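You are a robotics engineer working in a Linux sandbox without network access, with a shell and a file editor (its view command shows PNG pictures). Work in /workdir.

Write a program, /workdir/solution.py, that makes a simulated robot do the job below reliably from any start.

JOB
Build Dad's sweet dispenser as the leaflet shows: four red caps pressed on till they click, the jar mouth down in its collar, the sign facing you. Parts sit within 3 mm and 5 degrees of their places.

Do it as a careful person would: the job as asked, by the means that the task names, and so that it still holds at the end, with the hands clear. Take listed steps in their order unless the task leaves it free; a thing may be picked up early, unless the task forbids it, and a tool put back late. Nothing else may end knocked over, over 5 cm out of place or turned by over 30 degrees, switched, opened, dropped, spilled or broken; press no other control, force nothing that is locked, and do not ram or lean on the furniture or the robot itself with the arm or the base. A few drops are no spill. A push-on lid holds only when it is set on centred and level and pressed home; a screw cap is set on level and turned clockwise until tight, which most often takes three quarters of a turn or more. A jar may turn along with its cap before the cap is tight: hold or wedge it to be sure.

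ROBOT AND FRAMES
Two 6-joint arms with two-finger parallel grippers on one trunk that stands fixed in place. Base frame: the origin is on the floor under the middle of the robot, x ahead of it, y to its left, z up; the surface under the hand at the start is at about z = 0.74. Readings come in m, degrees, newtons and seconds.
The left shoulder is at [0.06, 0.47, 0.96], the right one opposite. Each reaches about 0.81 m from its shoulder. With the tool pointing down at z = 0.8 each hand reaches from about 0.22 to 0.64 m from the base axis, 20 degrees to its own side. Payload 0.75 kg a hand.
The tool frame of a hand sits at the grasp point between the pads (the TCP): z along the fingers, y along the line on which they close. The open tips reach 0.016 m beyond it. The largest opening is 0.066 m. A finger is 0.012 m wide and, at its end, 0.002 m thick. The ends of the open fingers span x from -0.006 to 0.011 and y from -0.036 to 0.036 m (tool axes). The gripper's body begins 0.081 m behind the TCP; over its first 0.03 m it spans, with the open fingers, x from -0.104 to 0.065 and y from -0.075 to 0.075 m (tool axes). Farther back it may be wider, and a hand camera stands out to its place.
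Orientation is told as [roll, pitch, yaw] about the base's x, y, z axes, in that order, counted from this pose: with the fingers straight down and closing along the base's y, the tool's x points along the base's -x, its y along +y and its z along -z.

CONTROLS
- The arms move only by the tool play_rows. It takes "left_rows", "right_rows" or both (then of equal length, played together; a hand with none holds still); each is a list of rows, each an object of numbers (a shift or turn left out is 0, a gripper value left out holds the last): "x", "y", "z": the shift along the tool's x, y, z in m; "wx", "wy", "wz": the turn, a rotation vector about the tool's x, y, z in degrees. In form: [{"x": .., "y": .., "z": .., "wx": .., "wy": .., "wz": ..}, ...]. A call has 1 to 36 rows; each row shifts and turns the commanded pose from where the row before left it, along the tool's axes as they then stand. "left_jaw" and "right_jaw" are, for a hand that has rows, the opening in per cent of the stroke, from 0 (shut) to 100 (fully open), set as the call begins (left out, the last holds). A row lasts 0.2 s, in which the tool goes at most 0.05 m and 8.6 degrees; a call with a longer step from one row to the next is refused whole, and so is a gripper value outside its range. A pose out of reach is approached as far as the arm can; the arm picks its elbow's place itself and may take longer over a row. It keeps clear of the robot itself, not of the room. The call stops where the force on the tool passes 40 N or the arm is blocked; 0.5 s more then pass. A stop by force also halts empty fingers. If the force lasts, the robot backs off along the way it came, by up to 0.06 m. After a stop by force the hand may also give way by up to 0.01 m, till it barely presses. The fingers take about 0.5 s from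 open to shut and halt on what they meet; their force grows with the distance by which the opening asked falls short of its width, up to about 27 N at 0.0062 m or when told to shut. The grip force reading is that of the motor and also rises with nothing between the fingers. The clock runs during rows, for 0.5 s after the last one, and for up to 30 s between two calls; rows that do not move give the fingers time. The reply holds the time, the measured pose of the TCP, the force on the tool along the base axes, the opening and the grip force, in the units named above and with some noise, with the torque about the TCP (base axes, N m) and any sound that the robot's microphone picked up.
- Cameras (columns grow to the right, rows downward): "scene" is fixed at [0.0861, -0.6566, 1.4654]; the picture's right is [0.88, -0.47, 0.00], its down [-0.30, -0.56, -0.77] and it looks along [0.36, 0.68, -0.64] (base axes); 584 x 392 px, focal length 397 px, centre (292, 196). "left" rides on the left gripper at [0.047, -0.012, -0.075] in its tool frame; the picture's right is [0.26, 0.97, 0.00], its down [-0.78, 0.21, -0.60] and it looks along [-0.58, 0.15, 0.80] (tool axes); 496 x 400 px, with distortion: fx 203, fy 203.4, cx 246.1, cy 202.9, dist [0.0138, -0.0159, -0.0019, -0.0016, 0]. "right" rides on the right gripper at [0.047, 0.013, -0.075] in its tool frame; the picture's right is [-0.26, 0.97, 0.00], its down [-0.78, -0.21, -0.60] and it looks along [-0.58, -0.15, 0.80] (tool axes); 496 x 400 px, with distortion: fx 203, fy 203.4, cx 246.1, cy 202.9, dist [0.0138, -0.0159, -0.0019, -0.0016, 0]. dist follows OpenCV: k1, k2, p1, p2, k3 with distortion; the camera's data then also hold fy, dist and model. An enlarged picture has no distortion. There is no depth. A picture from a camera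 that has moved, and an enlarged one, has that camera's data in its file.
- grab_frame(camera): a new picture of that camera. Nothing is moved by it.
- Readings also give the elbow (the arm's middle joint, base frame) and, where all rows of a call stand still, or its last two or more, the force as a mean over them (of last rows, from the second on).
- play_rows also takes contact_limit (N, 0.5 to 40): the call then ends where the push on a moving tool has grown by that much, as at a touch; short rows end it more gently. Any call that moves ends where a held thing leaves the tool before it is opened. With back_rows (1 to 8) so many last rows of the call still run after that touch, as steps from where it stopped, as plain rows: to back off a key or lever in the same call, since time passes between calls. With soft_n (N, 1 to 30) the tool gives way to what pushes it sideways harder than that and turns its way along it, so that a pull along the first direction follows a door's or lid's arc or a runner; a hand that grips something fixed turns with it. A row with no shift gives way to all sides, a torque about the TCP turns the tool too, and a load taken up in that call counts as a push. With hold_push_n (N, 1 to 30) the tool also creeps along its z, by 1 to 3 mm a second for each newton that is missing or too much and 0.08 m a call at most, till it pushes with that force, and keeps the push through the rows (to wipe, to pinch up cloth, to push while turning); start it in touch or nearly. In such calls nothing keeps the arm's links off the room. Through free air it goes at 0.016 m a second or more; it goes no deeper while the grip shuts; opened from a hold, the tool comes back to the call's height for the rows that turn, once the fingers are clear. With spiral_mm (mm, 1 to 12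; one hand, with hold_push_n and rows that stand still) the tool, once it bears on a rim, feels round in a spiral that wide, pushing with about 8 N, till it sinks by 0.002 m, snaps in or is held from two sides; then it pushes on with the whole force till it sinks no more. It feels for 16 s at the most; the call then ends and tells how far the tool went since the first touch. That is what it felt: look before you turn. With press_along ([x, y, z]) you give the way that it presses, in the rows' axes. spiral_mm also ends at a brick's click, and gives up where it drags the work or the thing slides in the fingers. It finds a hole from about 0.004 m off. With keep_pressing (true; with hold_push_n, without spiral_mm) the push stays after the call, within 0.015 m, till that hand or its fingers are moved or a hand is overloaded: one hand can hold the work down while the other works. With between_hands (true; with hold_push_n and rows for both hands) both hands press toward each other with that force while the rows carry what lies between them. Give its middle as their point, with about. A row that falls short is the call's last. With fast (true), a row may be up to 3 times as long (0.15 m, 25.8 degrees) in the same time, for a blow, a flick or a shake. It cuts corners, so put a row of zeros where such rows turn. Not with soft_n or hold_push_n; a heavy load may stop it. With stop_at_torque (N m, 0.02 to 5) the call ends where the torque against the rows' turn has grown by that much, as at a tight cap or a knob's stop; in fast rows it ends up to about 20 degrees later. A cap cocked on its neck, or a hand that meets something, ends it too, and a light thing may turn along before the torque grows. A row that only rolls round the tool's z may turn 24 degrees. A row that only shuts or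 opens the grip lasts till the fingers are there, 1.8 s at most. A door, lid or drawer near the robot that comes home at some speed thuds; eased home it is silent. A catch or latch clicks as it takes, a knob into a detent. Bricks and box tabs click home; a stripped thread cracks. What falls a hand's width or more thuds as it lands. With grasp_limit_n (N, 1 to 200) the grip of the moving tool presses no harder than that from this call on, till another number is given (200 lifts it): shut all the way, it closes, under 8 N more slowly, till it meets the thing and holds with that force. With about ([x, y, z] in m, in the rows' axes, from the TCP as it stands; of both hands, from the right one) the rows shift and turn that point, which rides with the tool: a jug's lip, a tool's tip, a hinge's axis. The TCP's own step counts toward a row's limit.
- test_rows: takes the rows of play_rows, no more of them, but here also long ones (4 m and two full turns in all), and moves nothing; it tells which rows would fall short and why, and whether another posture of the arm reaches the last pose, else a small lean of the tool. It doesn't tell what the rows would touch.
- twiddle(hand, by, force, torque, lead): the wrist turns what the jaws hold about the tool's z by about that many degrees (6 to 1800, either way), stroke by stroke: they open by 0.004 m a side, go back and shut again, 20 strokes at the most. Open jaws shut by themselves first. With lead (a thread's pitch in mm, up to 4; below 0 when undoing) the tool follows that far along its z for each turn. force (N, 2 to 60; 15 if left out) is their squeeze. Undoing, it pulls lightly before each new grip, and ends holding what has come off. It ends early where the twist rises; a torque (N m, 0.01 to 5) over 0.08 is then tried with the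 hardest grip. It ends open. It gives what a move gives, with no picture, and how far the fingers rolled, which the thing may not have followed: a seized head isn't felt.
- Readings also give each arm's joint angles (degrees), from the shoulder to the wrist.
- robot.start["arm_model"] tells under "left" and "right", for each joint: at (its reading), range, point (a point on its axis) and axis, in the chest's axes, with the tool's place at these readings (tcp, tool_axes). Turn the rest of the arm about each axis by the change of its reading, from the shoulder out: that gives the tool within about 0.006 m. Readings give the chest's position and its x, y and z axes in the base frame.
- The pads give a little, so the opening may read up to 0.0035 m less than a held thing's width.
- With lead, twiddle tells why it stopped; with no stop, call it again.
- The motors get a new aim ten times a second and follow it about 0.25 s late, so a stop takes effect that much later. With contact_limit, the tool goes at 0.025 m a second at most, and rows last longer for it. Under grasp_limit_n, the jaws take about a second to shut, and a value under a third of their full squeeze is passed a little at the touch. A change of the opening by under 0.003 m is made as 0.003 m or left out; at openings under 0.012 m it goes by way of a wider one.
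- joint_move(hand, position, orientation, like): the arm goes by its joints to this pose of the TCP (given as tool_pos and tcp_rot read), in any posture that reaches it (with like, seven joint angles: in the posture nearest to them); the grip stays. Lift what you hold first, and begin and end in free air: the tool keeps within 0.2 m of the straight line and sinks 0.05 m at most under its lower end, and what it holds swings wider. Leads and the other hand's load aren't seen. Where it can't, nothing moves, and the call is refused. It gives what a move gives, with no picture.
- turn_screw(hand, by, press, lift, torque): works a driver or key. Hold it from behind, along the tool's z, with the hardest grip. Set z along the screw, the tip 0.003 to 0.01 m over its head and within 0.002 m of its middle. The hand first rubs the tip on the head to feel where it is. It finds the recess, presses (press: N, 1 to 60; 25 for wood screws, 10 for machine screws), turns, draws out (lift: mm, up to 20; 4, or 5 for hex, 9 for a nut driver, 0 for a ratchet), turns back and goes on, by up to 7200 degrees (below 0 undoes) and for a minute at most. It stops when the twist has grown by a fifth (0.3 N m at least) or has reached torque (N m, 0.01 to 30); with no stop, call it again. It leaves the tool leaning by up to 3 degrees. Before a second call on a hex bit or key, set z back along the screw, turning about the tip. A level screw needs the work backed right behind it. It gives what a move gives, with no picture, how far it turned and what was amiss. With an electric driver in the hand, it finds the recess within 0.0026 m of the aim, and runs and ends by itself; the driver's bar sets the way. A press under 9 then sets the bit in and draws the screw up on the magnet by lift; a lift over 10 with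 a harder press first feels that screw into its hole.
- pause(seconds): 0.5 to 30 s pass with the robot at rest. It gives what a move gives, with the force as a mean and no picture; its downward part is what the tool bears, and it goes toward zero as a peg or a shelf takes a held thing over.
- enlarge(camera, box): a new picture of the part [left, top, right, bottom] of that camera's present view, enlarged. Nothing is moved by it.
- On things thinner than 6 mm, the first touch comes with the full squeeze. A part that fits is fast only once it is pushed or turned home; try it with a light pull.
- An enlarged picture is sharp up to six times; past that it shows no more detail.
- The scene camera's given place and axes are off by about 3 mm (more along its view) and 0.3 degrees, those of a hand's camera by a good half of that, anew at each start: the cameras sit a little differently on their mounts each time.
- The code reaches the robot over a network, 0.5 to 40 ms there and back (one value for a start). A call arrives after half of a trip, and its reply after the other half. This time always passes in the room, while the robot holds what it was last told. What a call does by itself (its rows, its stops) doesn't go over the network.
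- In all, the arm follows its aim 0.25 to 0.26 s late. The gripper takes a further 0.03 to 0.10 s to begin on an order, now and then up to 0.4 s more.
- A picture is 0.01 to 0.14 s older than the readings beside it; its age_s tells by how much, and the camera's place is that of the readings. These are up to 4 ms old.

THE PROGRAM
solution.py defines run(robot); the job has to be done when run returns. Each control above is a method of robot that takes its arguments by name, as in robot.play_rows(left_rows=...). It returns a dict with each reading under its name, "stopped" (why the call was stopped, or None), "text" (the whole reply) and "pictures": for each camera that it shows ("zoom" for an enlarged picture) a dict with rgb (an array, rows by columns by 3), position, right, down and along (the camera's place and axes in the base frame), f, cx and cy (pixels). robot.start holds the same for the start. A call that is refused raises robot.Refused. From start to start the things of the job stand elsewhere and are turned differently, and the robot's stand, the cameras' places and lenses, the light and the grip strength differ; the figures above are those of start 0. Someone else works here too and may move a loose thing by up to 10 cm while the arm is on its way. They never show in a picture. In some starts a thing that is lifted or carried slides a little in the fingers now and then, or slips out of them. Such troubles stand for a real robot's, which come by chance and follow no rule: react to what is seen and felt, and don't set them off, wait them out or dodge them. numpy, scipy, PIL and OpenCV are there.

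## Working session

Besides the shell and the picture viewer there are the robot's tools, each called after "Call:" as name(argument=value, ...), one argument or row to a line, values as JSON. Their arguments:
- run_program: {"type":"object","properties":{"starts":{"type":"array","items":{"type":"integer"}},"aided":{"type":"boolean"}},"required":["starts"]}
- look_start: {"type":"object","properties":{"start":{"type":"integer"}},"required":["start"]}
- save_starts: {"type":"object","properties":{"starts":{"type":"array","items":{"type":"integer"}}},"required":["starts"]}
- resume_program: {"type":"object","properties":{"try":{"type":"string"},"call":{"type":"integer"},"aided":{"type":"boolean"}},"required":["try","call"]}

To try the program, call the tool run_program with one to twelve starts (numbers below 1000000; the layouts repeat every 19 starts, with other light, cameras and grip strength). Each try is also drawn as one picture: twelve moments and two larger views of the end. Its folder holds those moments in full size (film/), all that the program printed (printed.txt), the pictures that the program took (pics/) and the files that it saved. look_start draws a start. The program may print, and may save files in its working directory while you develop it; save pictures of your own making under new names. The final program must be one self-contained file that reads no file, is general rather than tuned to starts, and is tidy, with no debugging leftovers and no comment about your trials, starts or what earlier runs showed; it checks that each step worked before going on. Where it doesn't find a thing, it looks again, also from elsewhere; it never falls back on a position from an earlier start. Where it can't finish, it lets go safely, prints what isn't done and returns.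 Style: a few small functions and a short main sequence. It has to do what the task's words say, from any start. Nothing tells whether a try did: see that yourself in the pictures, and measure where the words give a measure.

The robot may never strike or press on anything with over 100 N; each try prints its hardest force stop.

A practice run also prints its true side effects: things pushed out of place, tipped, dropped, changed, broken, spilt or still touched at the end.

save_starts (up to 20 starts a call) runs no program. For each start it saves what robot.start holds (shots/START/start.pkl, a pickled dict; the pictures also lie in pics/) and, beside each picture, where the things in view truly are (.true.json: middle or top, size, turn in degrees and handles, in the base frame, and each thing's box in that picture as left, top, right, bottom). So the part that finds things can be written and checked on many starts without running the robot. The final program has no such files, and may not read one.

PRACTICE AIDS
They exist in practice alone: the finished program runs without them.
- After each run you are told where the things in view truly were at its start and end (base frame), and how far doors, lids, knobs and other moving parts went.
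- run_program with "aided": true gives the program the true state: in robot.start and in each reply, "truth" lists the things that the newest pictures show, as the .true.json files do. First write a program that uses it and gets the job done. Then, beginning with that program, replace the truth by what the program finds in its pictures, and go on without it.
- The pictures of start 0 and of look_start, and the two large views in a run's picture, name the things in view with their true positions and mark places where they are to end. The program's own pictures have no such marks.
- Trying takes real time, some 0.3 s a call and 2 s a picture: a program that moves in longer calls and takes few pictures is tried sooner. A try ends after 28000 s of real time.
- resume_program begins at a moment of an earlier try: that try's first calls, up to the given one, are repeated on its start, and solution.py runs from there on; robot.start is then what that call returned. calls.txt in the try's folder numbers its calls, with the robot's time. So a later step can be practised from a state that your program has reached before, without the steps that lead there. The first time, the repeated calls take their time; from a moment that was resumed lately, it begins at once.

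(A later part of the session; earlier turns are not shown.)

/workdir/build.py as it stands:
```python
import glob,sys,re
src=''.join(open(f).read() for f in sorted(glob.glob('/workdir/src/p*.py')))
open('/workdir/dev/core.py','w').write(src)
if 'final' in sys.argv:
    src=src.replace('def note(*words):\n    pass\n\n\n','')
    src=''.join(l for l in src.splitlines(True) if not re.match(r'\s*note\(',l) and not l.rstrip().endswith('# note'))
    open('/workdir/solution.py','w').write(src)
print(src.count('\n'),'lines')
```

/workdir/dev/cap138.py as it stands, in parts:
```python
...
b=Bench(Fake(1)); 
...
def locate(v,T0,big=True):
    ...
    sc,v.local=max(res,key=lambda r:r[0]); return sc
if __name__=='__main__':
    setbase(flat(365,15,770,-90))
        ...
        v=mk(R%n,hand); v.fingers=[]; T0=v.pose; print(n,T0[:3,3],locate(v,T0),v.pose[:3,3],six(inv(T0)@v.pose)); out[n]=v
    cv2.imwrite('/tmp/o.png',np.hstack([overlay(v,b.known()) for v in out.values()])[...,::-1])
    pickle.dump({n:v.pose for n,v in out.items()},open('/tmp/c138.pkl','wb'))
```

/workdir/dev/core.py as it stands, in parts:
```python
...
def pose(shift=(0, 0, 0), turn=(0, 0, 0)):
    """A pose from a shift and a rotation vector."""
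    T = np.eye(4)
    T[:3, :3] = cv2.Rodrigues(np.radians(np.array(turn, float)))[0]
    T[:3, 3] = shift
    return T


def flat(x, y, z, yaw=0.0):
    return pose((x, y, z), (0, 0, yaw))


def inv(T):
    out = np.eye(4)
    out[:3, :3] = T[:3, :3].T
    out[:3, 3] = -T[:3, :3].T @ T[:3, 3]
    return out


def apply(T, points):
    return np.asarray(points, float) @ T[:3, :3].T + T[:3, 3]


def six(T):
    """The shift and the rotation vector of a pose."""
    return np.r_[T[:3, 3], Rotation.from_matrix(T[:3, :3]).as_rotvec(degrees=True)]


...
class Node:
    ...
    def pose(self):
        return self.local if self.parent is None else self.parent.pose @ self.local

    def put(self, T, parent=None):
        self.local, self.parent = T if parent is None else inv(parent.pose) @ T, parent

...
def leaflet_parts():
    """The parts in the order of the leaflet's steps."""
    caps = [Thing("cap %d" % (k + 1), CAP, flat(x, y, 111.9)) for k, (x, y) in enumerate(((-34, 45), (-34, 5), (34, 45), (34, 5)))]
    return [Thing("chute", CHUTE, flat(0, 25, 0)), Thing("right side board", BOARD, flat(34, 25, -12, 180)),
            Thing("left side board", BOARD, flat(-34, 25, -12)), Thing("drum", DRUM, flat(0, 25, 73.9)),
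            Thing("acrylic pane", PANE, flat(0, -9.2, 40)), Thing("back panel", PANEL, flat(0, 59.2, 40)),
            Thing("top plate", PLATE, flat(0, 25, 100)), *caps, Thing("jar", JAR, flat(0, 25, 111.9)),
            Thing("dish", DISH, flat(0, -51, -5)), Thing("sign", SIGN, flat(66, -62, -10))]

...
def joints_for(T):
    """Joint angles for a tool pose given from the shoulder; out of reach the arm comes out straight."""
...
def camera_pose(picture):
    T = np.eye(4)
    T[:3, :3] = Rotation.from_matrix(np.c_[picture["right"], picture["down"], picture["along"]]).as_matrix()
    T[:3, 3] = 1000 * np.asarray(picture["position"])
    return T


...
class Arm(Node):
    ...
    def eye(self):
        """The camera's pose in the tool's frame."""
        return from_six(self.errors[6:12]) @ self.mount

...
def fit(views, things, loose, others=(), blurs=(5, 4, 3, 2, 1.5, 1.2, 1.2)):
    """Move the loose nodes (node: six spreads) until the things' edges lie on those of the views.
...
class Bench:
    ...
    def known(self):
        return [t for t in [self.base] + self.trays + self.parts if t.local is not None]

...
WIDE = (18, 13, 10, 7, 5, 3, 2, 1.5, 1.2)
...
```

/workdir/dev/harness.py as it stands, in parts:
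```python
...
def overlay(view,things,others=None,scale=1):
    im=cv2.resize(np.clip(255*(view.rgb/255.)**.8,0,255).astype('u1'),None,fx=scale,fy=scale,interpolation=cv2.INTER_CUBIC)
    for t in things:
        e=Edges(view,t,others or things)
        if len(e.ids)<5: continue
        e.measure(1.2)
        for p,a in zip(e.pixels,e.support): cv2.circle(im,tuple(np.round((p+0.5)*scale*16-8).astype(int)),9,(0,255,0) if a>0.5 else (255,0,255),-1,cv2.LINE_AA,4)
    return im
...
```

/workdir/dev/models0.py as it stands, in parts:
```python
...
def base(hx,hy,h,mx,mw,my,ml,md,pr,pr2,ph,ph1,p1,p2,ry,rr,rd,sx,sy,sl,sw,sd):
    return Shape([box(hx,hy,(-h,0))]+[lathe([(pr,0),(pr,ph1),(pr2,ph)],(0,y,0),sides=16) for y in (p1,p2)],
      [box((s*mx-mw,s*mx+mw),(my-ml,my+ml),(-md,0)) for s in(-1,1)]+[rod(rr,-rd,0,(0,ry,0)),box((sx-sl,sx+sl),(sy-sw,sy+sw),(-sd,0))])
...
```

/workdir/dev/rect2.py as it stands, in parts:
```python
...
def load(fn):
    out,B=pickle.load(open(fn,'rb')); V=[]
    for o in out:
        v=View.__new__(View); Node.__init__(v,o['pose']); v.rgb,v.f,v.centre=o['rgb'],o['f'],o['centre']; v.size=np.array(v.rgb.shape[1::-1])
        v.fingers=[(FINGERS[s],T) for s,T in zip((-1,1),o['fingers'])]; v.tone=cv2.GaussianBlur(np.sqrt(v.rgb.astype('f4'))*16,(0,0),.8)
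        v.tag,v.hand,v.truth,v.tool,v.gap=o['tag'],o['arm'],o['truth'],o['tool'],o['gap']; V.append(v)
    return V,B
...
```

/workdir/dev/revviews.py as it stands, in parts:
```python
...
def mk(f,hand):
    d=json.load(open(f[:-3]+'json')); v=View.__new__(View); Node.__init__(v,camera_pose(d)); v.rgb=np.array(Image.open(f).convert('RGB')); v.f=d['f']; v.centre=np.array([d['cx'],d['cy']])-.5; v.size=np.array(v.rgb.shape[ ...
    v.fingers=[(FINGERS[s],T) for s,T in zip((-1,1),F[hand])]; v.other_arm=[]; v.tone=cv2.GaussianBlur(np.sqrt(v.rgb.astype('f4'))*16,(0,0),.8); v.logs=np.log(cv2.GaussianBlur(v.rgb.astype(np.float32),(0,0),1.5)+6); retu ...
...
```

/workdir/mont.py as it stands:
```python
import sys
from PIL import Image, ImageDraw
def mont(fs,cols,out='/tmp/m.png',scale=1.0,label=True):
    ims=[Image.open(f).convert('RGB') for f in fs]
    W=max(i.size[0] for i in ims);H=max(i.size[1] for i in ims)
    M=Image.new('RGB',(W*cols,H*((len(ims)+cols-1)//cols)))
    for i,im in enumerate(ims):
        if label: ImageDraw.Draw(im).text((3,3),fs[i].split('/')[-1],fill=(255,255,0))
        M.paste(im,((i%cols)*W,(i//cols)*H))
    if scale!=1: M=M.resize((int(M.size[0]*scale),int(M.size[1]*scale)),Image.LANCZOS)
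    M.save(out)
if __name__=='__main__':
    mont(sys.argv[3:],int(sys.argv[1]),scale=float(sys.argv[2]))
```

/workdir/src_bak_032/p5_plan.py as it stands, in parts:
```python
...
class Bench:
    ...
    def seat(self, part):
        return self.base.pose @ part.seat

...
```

```bash
cd /workdir/dev && cat revviews.py | head -20 && python3 ../build.py >/dev/null 2>&1; cd /workdir && python3 build.py && cd dev && cat > a147.py <<'EOF'
from cap138 import *
R='/workdir/runs/056_start147/pics/%d_zoom.png'
def setb(T,names):
    b.base.put(T)
    for p in b.parts:
        p.local=None; p.parent=None
        if p.name in names: p.put(b.base.pose@p.seat,b.base)
N=('chute','right side board','left side board','drum')
if __name__=='__main__':
    out={}
    for n,hand in ((449,'right'),(450,'left'),(452,'right'),(453,'left'),(462,'right'),(463,'left'),(473,'right'),(474,'left'),(479,'right'),(480,'left')):
        setb(flat(365,15,770,-90),N)
        v=mk(R%n,hand); v.fingers=[]; T0=v.pose; sc=locate(v,T0); print(n,T0[:3,3].round(1),round(sc,2),v.pose[:3,3].round(1),six(inv(T0)@v.pose).round(1),flush=True); out[n]=v
    pickle.dump({n:v.pose for n,v in out.items()},open('/tmp/c147.pkl','wb'))
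    ims=[overlay(v,b.known()) for v in out.values()]
    cv2.imwrite('/tmp/o.png',np.vstack([np.hstack(ims[k:k+4]) for k in (2,6)])[...,::-1])
EOF
timeout 550 python3 a147.py
```

```text
from rewatch import *
import json,sys
from PIL import Image
src=open('/tmp/m47.py').read(); exec(src[:src.index('S=dict')])
F={}
for f in sorted(glob.glob('/workdir/runs/044_start104/v/*.pkl'))[-4:]:
    o=pickle.load(open(f,'rb')); F[o['arm']]=o['fingers']
def built(s):
    b=Bench(Fake(1)); x,y,_,a=D[s]['base']; b.base.put(flat(x,y,770,a))
    for p in b.parts: p.put(b.base.pose@p.seat,b.base)
    return b
def mk(f,hand):
    d=json.load(open(f[:-3]+'json')); v=View.__new__(View); Node.__init__(v,camera_pose(d)); v.rgb=np.array(Image.open(f).convert('RGB')); v.f=d['f']; v.centre=np.array([d['cx'],d['cy']])-.5; v.size=np.array(v.rgb.shape[1::-1])
    v.fingers=[(FINGERS[s],T) for s,T in zip((-1,1),F[hand])]; v.other_arm=[]; v.tone=cv2.GaussianBlur(np.sqrt(v.rgb.astype('f4'))*16,(0,0),.8); v.logs=np.log(cv2.GaussianBlur(v.rgb.astype(np.float32),(0,0),1.5)+6); return v
def files(s): return sorted(glob.glob('/workdir/runs/047_start%d/pics/*zoom.png'%s),key=lambda f:int(f.split('/')[-1].split('_')[0]))[-4:]
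if __name__=='__main__':
  for s in map(int,sys.argv[1:]):
    b=built(s); things=[t for t in b.known() if not t.kind.clear]; out=[]
    for f,hand in zip(files(s),('left','left','right','right')):
        v=mk(f,hand); T0=v.pose; maps=v.edge_maps(3); E=[Edges(v,t,b.known()) for t in things]
1916 lines
449 [ 438.    -2.1 1047.5] 0.37 [ 450.    -3.9 1047.8] [12.  -0.4 -1.6  4.8 -1.3  0.9]
450 [195.3  55.1 948.7] 0.65 [204.3  57.3 943.1] [ 1.5 -7.6  7.5 -0.5 -1.1 -0.7]
452 [ 423.5   -2.8 1017.7] 0.47 [ 438.7   -2.6 1019.5] [14.5 -2.6 -3.9  4.5 -1.6  1.1]
453 [195.3  54.7 948.8] 0.62 [202.6  56.7 938.5] [ -1.2 -11.4   5.7  -1.9  -0.9   0.2]
462 [ 422.8   -0.4 1003.5] 0.39 [ 433.2    1.4 1009.4] [ 9.  -2.6 -7.6  4.2 -0.4  1.6]
463 [195.3  53.7 949. ] 0.64 [206.1  56.7 944.3] [ 3.  -7.5  9.  -0.2 -1.4 -0.8]
473 [421.4   5.4 979.9] 0.35 [427.4  11.4 983.8] [ 4.3 -6.2 -5.6  3.3  0.8  2.8]
474 [195.3  53.2 948.2] 0.59 [207.   55.8 940.4] [  1.5 -10.3   9.8  -0.8  -1.2  -0.7]
479 [424.6  -1.2 989. ] 0.52 [436.    2.3 989.2] [10.3 -5.4 -2.3  4.5 -0.6  1.1]
480 [195.3  53.1 948.1] 0.58 [207.1  55.4 938.4] [  0.4 -11.9   9.9  -1.3  -1.2  -0.3]
```

View /tmp/o.png

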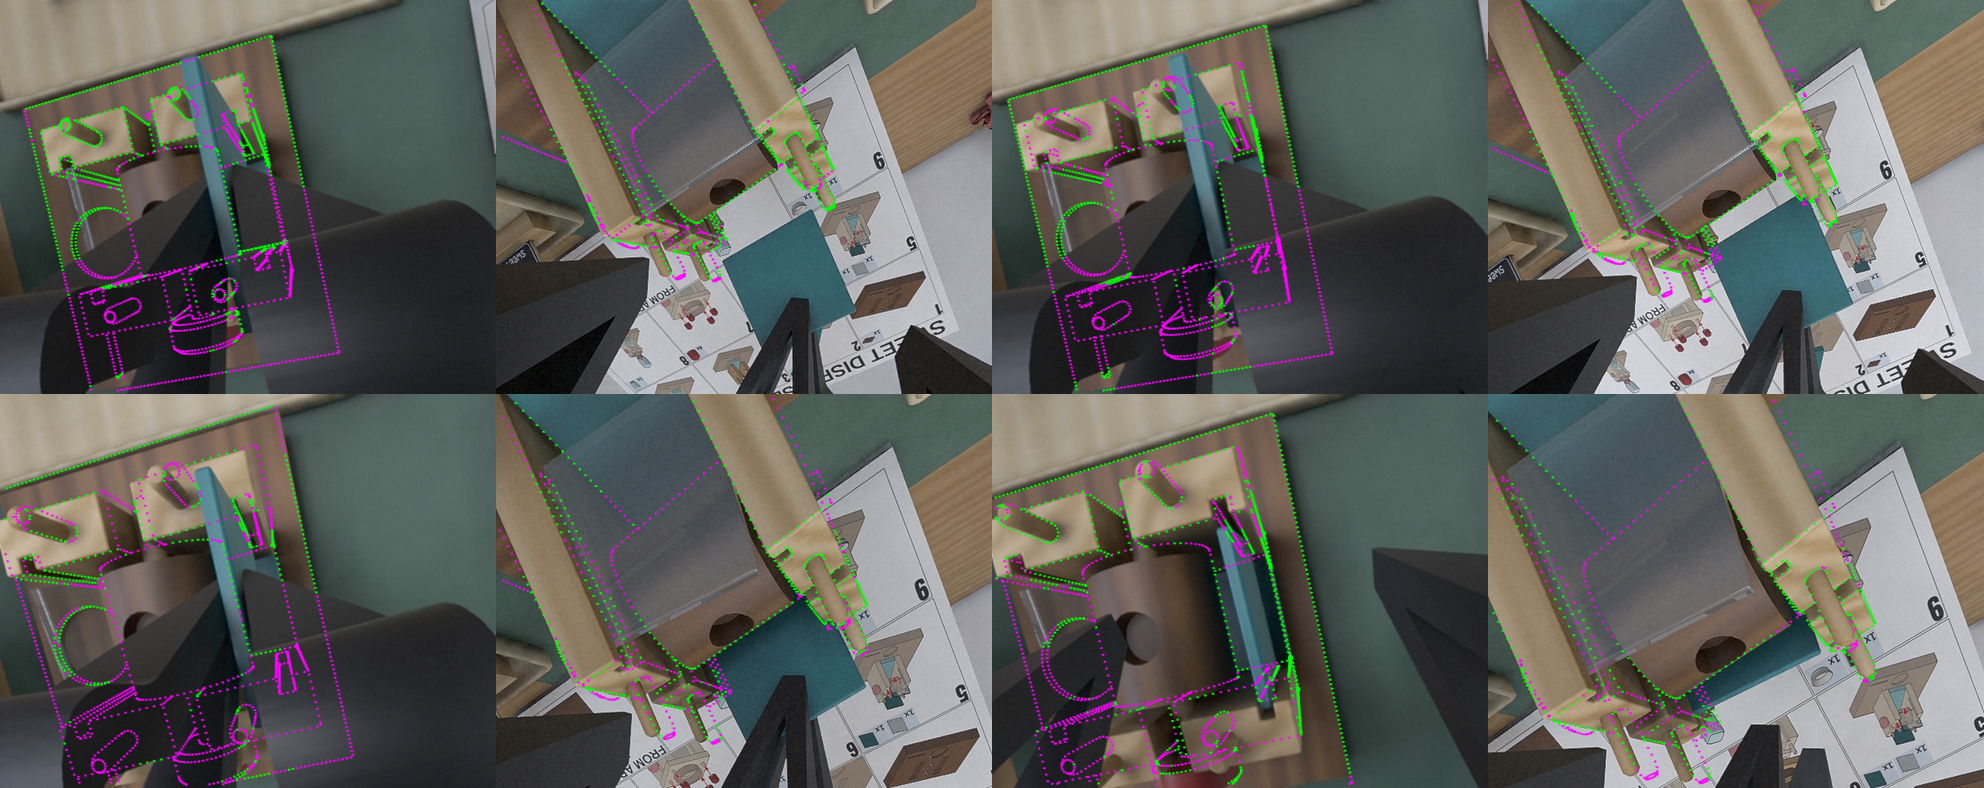

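```bash
cd /workdir/dev && cat > a147b.py <<'EOF'
from a147 import *
import re
d=json.load(open('/workdir/runs/056_start147/pics/000_right.json')); print(d)
M=np.eye(4); M[:3,:3]=Rotation.from_matrix(np.c_[[-0.26,0.97,0],[-0.78,-0.21,-0.60],[-0.58,-0.15,0.80]]).as_matrix(); M[:3,3]=(47,13,-75)
for n in (393,398,401,416,428,435,449,452,462,473,479):
    d=json.load(open((R%n)[:-3]+'json')); T=camera_pose(d)@inv(M)
    q=joints_for(inv(pose((60,-470,960)))@T)
    print(n,T[:3,3].round(1),'foot',apply(T,(3,0,11+46)).round(1),'z',T[:3,2].round(3),'y',T[:3,1].round(3),q.round(1))
EOF
python3 a147b.py
```

```text
{'position': [0.2793, -0.1237, 1.1131], 'right': [0.2525, 0.9674, -0.0196], 'down': [0.7837, -0.1926, 0.5905], 'along': [0.5675, -0.1645, -0.8068], 'f': 203.0, 'cx': 246.1, 'cy': 202.9, 'fy': 203.4, 'dist': [0.0138, -0.0159, -0.0019, -0.0016, 0], 'model': 'radial', 'age_s': 0.025}
393 [344.8 -19.3 923.9] foot [345.1   0.4 870.4] z [ 0.01  0.3  -0.95] y [1.   0.03 0.02] [ 54.1  28.2  77.6  11.1  60.3 137.8]
398 [345.1 -17.1 929.3] foot [345.4   3.  875.9] z [ 0.01  0.3  -0.95] y [1.   0.04 0.02] [ 54.1  28.   76.8  11.3  60.9 137.6]
401 [341.4 -16.8 936. ] foot [342.2   2.3 882.3] z [ 0.01  0.28 -0.96] y [1.   0.04 0.03] [ 54.9  27.8  75.7   9.8  62.7 139.2]
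416 [344.7 -18.4 921.1] foot [345.6  -0.8 866.8] z [ 0.02  0.26 -0.97] y [1.   0.03 0.03] [ 54.9  29.4  75.7   8.6  62.3 139.9]
428 [341.6 -17.5 895.6] foot [343.2   0.2 841.3] z [ 0.03  0.26 -0.96] y [1.   0.02 0.03] [ 55.4  30.4  79.1   8.5  57.4 140.5]
435 [342.1 -19.7 903.2] foot [343.5  -1.8 849. ] z [ 0.03  0.26 -0.96] y [1.   0.02 0.03] [ 55.1  29.6  79.    8.8  58.3 140. ]
449 [426.2  -9.2 959.1] foot [425.9  20.  910. ] z [-0.    0.47 -0.89] y [1.   0.03 0.01] [ 45.1  35.1  61.6  21.4  64.6 127.4]
452 [411.4  -7.6 929.2] foot [410.9  22.9 880.9] z [-0.01  0.49 -0.87] y [1.   0.03 0.01] [ 46.   33.8  70.3  24.3  56.9 124. ]
462 [409.6  -5.3 915.2] foot [407.9  25.1 866.9] z [-0.03  0.49 -0.87] y [ 1.    0.05 -0.01] [ 46.   35.2  70.5  25.6  56.2 122.4]
473 [409.8  -3.1 891.6] foot [409.4  25.3 842.1] z [-0.01  0.45 -0.89] y [1.   0.04 0.01] [ 47.   37.3  70.7  22.6  54.1 124.3]
479 [412.9  -8.7 900.6] foot [412.7  20.2 851.4] z [-0.    0.46 -0.89] y [1.   0.03 0.01] [ 46.3  36.   71.4  23.1  54.4 123.9]
```

```bash
cd /workdir/dev && cat > a147c.py <<'EOF'
from a147 import *
from multiprocessing import Pool
P=pickle.load(open('/tmp/c147.pkl','rb'))
def job(a):
    n,hand=a
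    setb(flat(365,15,770,-90),N)
    v=mk(R%n,hand); v.fingers=[]
    Rb,Lb=b.parts[1],b.parts[2]; things=[t for t in b.known()]
    res=[]
    for tr,tl in itertools.product((0,2,4),(0,2,4)):
        Rb.put(b.base.pose@Rb.seat@pose(turn=-Y*tr),b.base); Lb.put(b.base.pose@Lb.seat@pose(turn=-Y*tl),b.base)
        v.local=P[n]
        sp=(.4,.4,.1,.2,2,.3)
        fit([v],things,{v:(10,10,10,2,2,2)},b.known(),WIDE[2:])
        s=fit([v],things,{v:(10,10,10,2,2,2),Rb:sp,Lb:sp},b.known(),WIDE[2:])
        tops=[apply(inv(b.base.pose)@t.pose,(0,0,112))[0] for t in (Rb,Lb)]
        res.append((s,tops,v.local,Rb.local,Lb.local))
    res.sort(key=lambda r:-r[0])
    _,_,v.local,Rb.local,Lb.local=res[0]
    return n,[(round(r[0],2),np.round(r[1],1)) for r in res[:3]],v.pose[:3,3].round(1),overlay(v,b.known())
if __name__=='__main__':
    out=Pool(4).map(job,((449,'right'),(450,'left'),(452,'right'),(453,'left'),(462,'right'),(463,'left'),(473,'right'),(474,'left'),(479,'right'),(480,'left')))
    for o in out: print(*o[:3])
    ims=[o[3] for o in out]
    cv2.imwrite('/tmp/o.png',np.vstack([np.hstack(ims[k:k+4]) for k in (2,6)])[...,::-1])
EOF
nproc; timeout 550 python3 a147c.py
```

```text
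2
449 [(0.42, array([ 40.8, -37.7])), (0.42, array([ 38.4, -37.7])), (0.42, array([ 35.8, -37.7]))] [ 452.2    5.  1050.5]
450 [(0.91, array([ 37.7, -38.5])), (0.91, array([ 37.7, -38.5])), (0.91, array([ 37.8, -38.4]))] [196.   66.6 948.6]
452 [(0.51, array([ 31.7, -37.7])), (0.51, array([ 32.5, -37.6])), (0.49, array([ 37.8, -37.6]))] [ 439.4    5.3 1021.8]
453 [(0.91, array([ 38.2, -38.5])), (0.9, array([ 38.6, -38.6])), (0.9, array([ 37.9, -38.5]))] [195.   67.1 948.8]
462 [(0.4, array([ 32. , -32.9])), (0.39, array([ 41.9, -33.4])), (0.39, array([ 36.7, -33.1]))] [ 433.9   -0.3 1008.4]
463 [(0.9, array([ 38.3, -38.1])), (0.9, array([ 38.2, -38.1])), (0.9, array([ 38.1, -38.1]))] [194.8  66.6 947.8]
473 [(0.4, array([ 42. , -33.7])), (0.39, array([ 34.8, -33.7])), (0.39, array([ 38.8, -33.6]))] [428.5  11.  982.9]
474 [(0.9, array([ 38.4, -38.3])), (0.9, array([ 38.3, -38.3])), (0.7, array([ 38.3, -43.5]))] [196.6  65.8 947.1]
479 [(0.79, array([ 38.5, -38.4])), (0.79, array([ 38.5, -38.4])), (0.79, array([ 38.5, -38.4]))] [439.6   9.6 993.4]
480 [(0.84, array([ 38.6, -37.6])), (0.75, array([ 39.8, -36.2])), (0.61, array([ 38.3, -41.6]))] [198.4  62.2 948.3]
```

```bash
cd /workdir/dev && ls ../runs/056_start147/pics | grep png | sed 's/_.*//' | sort -n | awk '$1>245 && $1<400' | tr '\n' ' '; for n in 298 299 301 302 314 315 332 333 ; do cat ../runs/056_start147/pics/${n}_zoom.json | cut -c1-50; echo; done; cd ..; python3 mont.py 6 0.66 $(for n in $(ls runs/056_start147/pics | grep png | sed 's/_.*//' | sort -n | awk '$1>280 && $1<440'); do echo runs/056_start147/pics/${n}_zoom.png; done)
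```

```text
247 251 252 254 255 267 268 275 276 281 282 287 294 298 299 301 302 314 315 332 333 338 339 342 350 354 355 357 358 372 373 378 379 393 394 398 399 {"position": [0.3933, -0.0216, 1.0168], "right": [

{"position": [0.1575, -0.074, 0.9532], "right": [-

{"position": [0.3934, -0.0213, 0.9964], "right": [

{"position": [0.1575, -0.0736, 0.9532], "right": [

{"position": [0.3947, -0.0221, 0.9793], "right": [

{"position": [0.1575, -0.0719, 0.9532], "right": [

{"position": [0.3943, -0.0209, 0.9355], "right": [

{"position": [0.1577, -0.0715, 0.9523], "right": [
```

View /tmp/m.png

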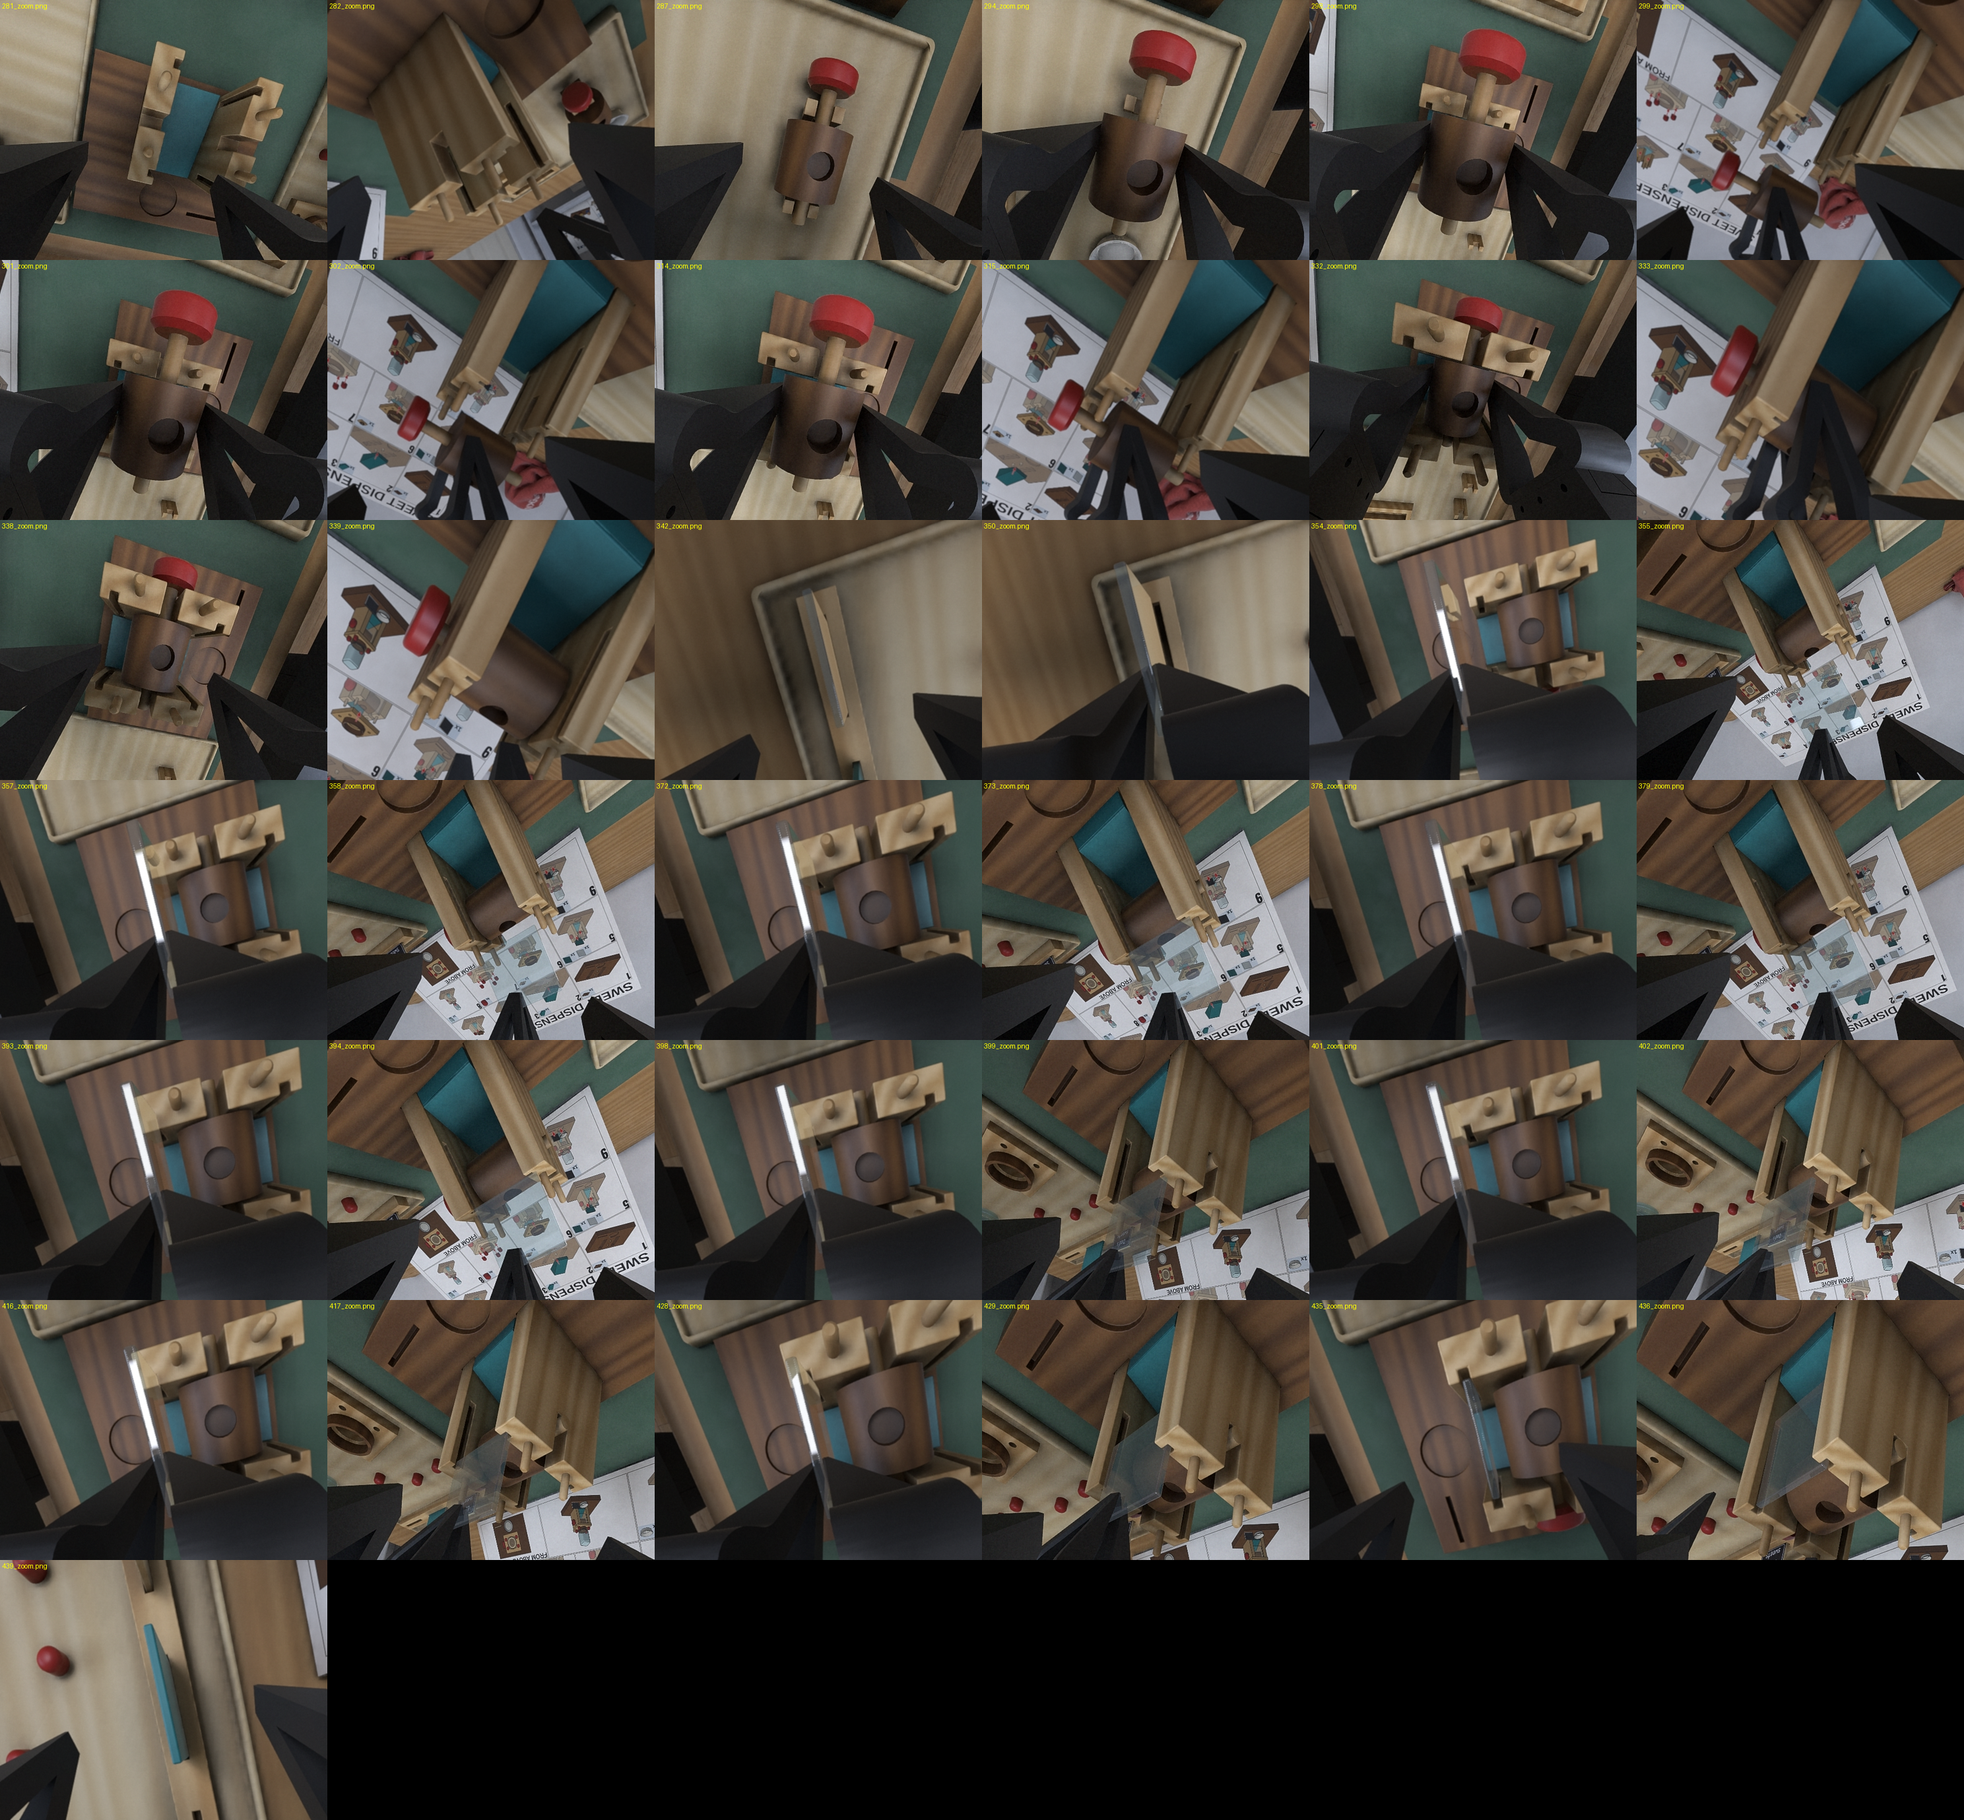

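```bash
cd /workdir/dev && cat > a147d.py <<'EOF'
from a147 import *
from multiprocessing import Pool
cv2.setNumThreads(1)
def job(a):
    n,hand=a
    setb(flat(365,15,770,-90),N if n>330 else N[:3])
    v=mk(R%n,hand); v.fingers=[]; T0=v.pose
    locate(v,T0); P0=v.pose
    Rb,Lb=b.parts[1],b.parts[2]; things=[t for t in b.known()]
    res=[]
    for tr,tl in itertools.product((0,2,4),(0,2,4)):
        Rb.put(b.base.pose@Rb.seat@pose(turn=-Y*tr),b.base); Lb.put(b.base.pose@Lb.seat@pose(turn=-Y*tl),b.base)
        v.local=P0
        sp=(.4,.4,.1,.2,2,.3)
        fit([v],things,{v:(10,10,10,2,2,2)},b.known(),WIDE[2:])
        s=fit([v],things,{v:(10,10,10,2,2,2),Rb:sp,Lb:sp},b.known(),WIDE[2:])
        tops=[apply(inv(b.base.pose)@t.pose,(0,0,112))[0] for t in (Rb,Lb)]
        res.append((s,tops,v.local,Rb.local,Lb.local))
    res.sort(key=lambda r:-r[0])
    _,_,v.local,Rb.local,Lb.local=res[0]
    print(n,[(round(r[0],2),np.round(r[1],1)) for r in res[:3]],v.pose[:3,3].round(1),flush=True)
    return n,v.pose,Rb.local,Lb.local
if __name__=='__main__':
    out=Pool(2).map(job,[(n,'left') for n in (315,333,339,355,373,379,394,399,402,417,429,436)]+[(435,'right'),(338,'right')],1)
    pickle.dump(out,open('/tmp/d147.pkl','wb'))
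EOF
timeout 570 python3 a147d.py
```

```text
315 [(0.85, array([ 33.6, -35.4])), (0.85, array([ 33.6, -35.3])), (0.85, array([ 33.7, -35.4]))] [161.9 -54.6 951.5]
333 [(0.83, array([ 33.8, -34.8])), (0.82, array([ 33.8, -35.3])), (0.75, array([ 35.3, -34.8]))] [162.1 -53.7 949.9]
339 [(0.88, array([ 33.9, -35.1])), (0.88, array([ 33.9, -35.1])), (0.82, array([ 35. , -35.1]))] [162.1 -53.7 949.8]
355 [(0.96, array([ 33.6, -34.7])), (0.96, array([ 33.6, -34.8])), (0.96, array([ 33.7, -34.7]))] [133.6  88.7 947.6]
379 [(0.96, array([ 33., -35.])), (0.96, array([ 32.9, -35.1])), (0.96, array([ 33., -35.]))] [133.8  90.5 943.9]
373 [(0.95, array([ 32.9, -33.6])), (0.94, array([ 33.7, -33.7])), (0.87, array([ 36.4, -33.6]))] [133.9  90.5 943.8]
394 [(0.96, array([ 33.7, -34.5])), (0.96, array([ 33.8, -34.2])), (0.96, array([ 33.7, -34.4]))] [133.2  89.6 942.6]
399 [(0.93, array([ 33.8, -33.9])), (0.93, array([ 33.9, -34.1])), (0.93, array([ 33.8, -34.1]))] [ 254.9  183.3 1012.6]
402 [(0.95, array([ 33.8, -33.9])), (0.95, array([ 33.9, -34. ])), (0.95, array([ 33.9, -33.9]))] [ 254.9  183.7 1012.3]
417 [(0.94, array([ 34.9, -35. ])), (0.94, array([ 34.8, -35.1])), (0.94, array([ 34.8, -35. ]))] [ 253.1  183.5 1013.2]
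429 [(0.91, array([ 36.3, -36.6])), (0.9, array([ 36.1, -36.9])), (0.9, array([ 36.1, -36.6]))] [ 254.2  182.7 1015.9]
436 [(0.93, array([ 37.1, -38.3])), (0.93, array([ 37. , -38.3])), (0.93, array([ 37.2, -38.3]))] [ 254.5  184.  1014.6]
435 [(0.79, array([ 38.1, -37.4])), (0.79, array([ 38. , -37.7])), (0.79, array([ 37.9, -37.8]))] [365.8  17.3 991.8]
338 [(0.89, array([ 33.8, -34.5])), (0.89, array([ 33.8, -34.5])), (0.89, array([ 33.8, -34.5]))] [403.6  10.  986.5]
```

```bash
cd /workdir && python3 mont.py 3 1.35 $(for n in 416 428 435 417 429 436; do echo runs/056_start147/pics/${n}_zoom.png; done)
```

```text
(no output)
```

View /tmp/m.png

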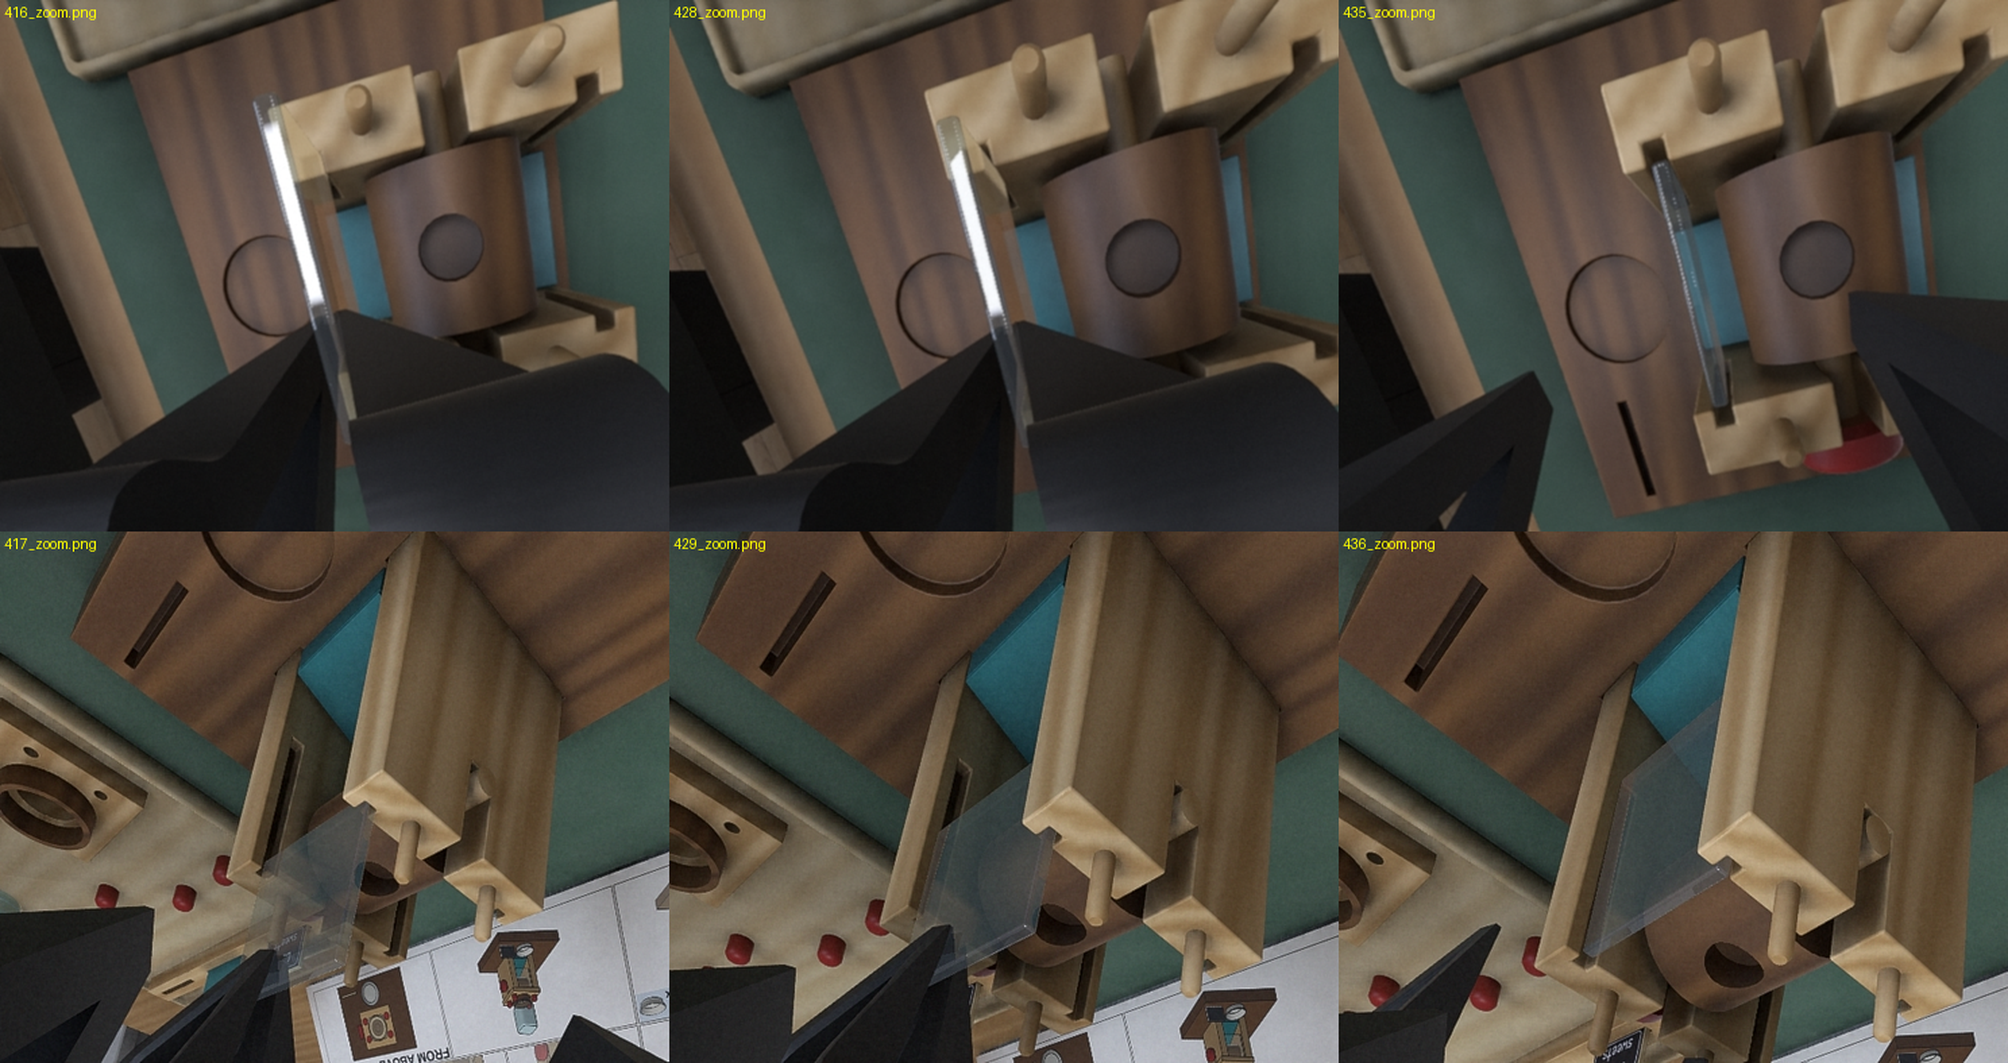

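```bash
cd /workdir; python3 mont.py 4 0.9 $(for n in $(ls runs/056_start147/pics | grep png | sed 's/_.*//' | sort -n | tail -6); do echo runs/056_start147/pics/${n}_zoom.png; done) $(ls runs/056_start147/film/*.png | tail -2); ls runs/056_start147/film; tail -5 runs/056_start147/calls.txt
```

```text
00_0s.png
01_65s.png
02_182s.png
03_288s.png
04_559s.png
05_862s.png
06_1187s.png
07_1466s.png
08_2006s.png
09_2470s.png
10_3204s.png
11_3383s.png
1543 3378.0 s play_rows
1544 3379.4 s play_rows
1545 3380.5 s play_rows
1546 3381.6 s play_rows
1547 3383.0 s play_rows
```

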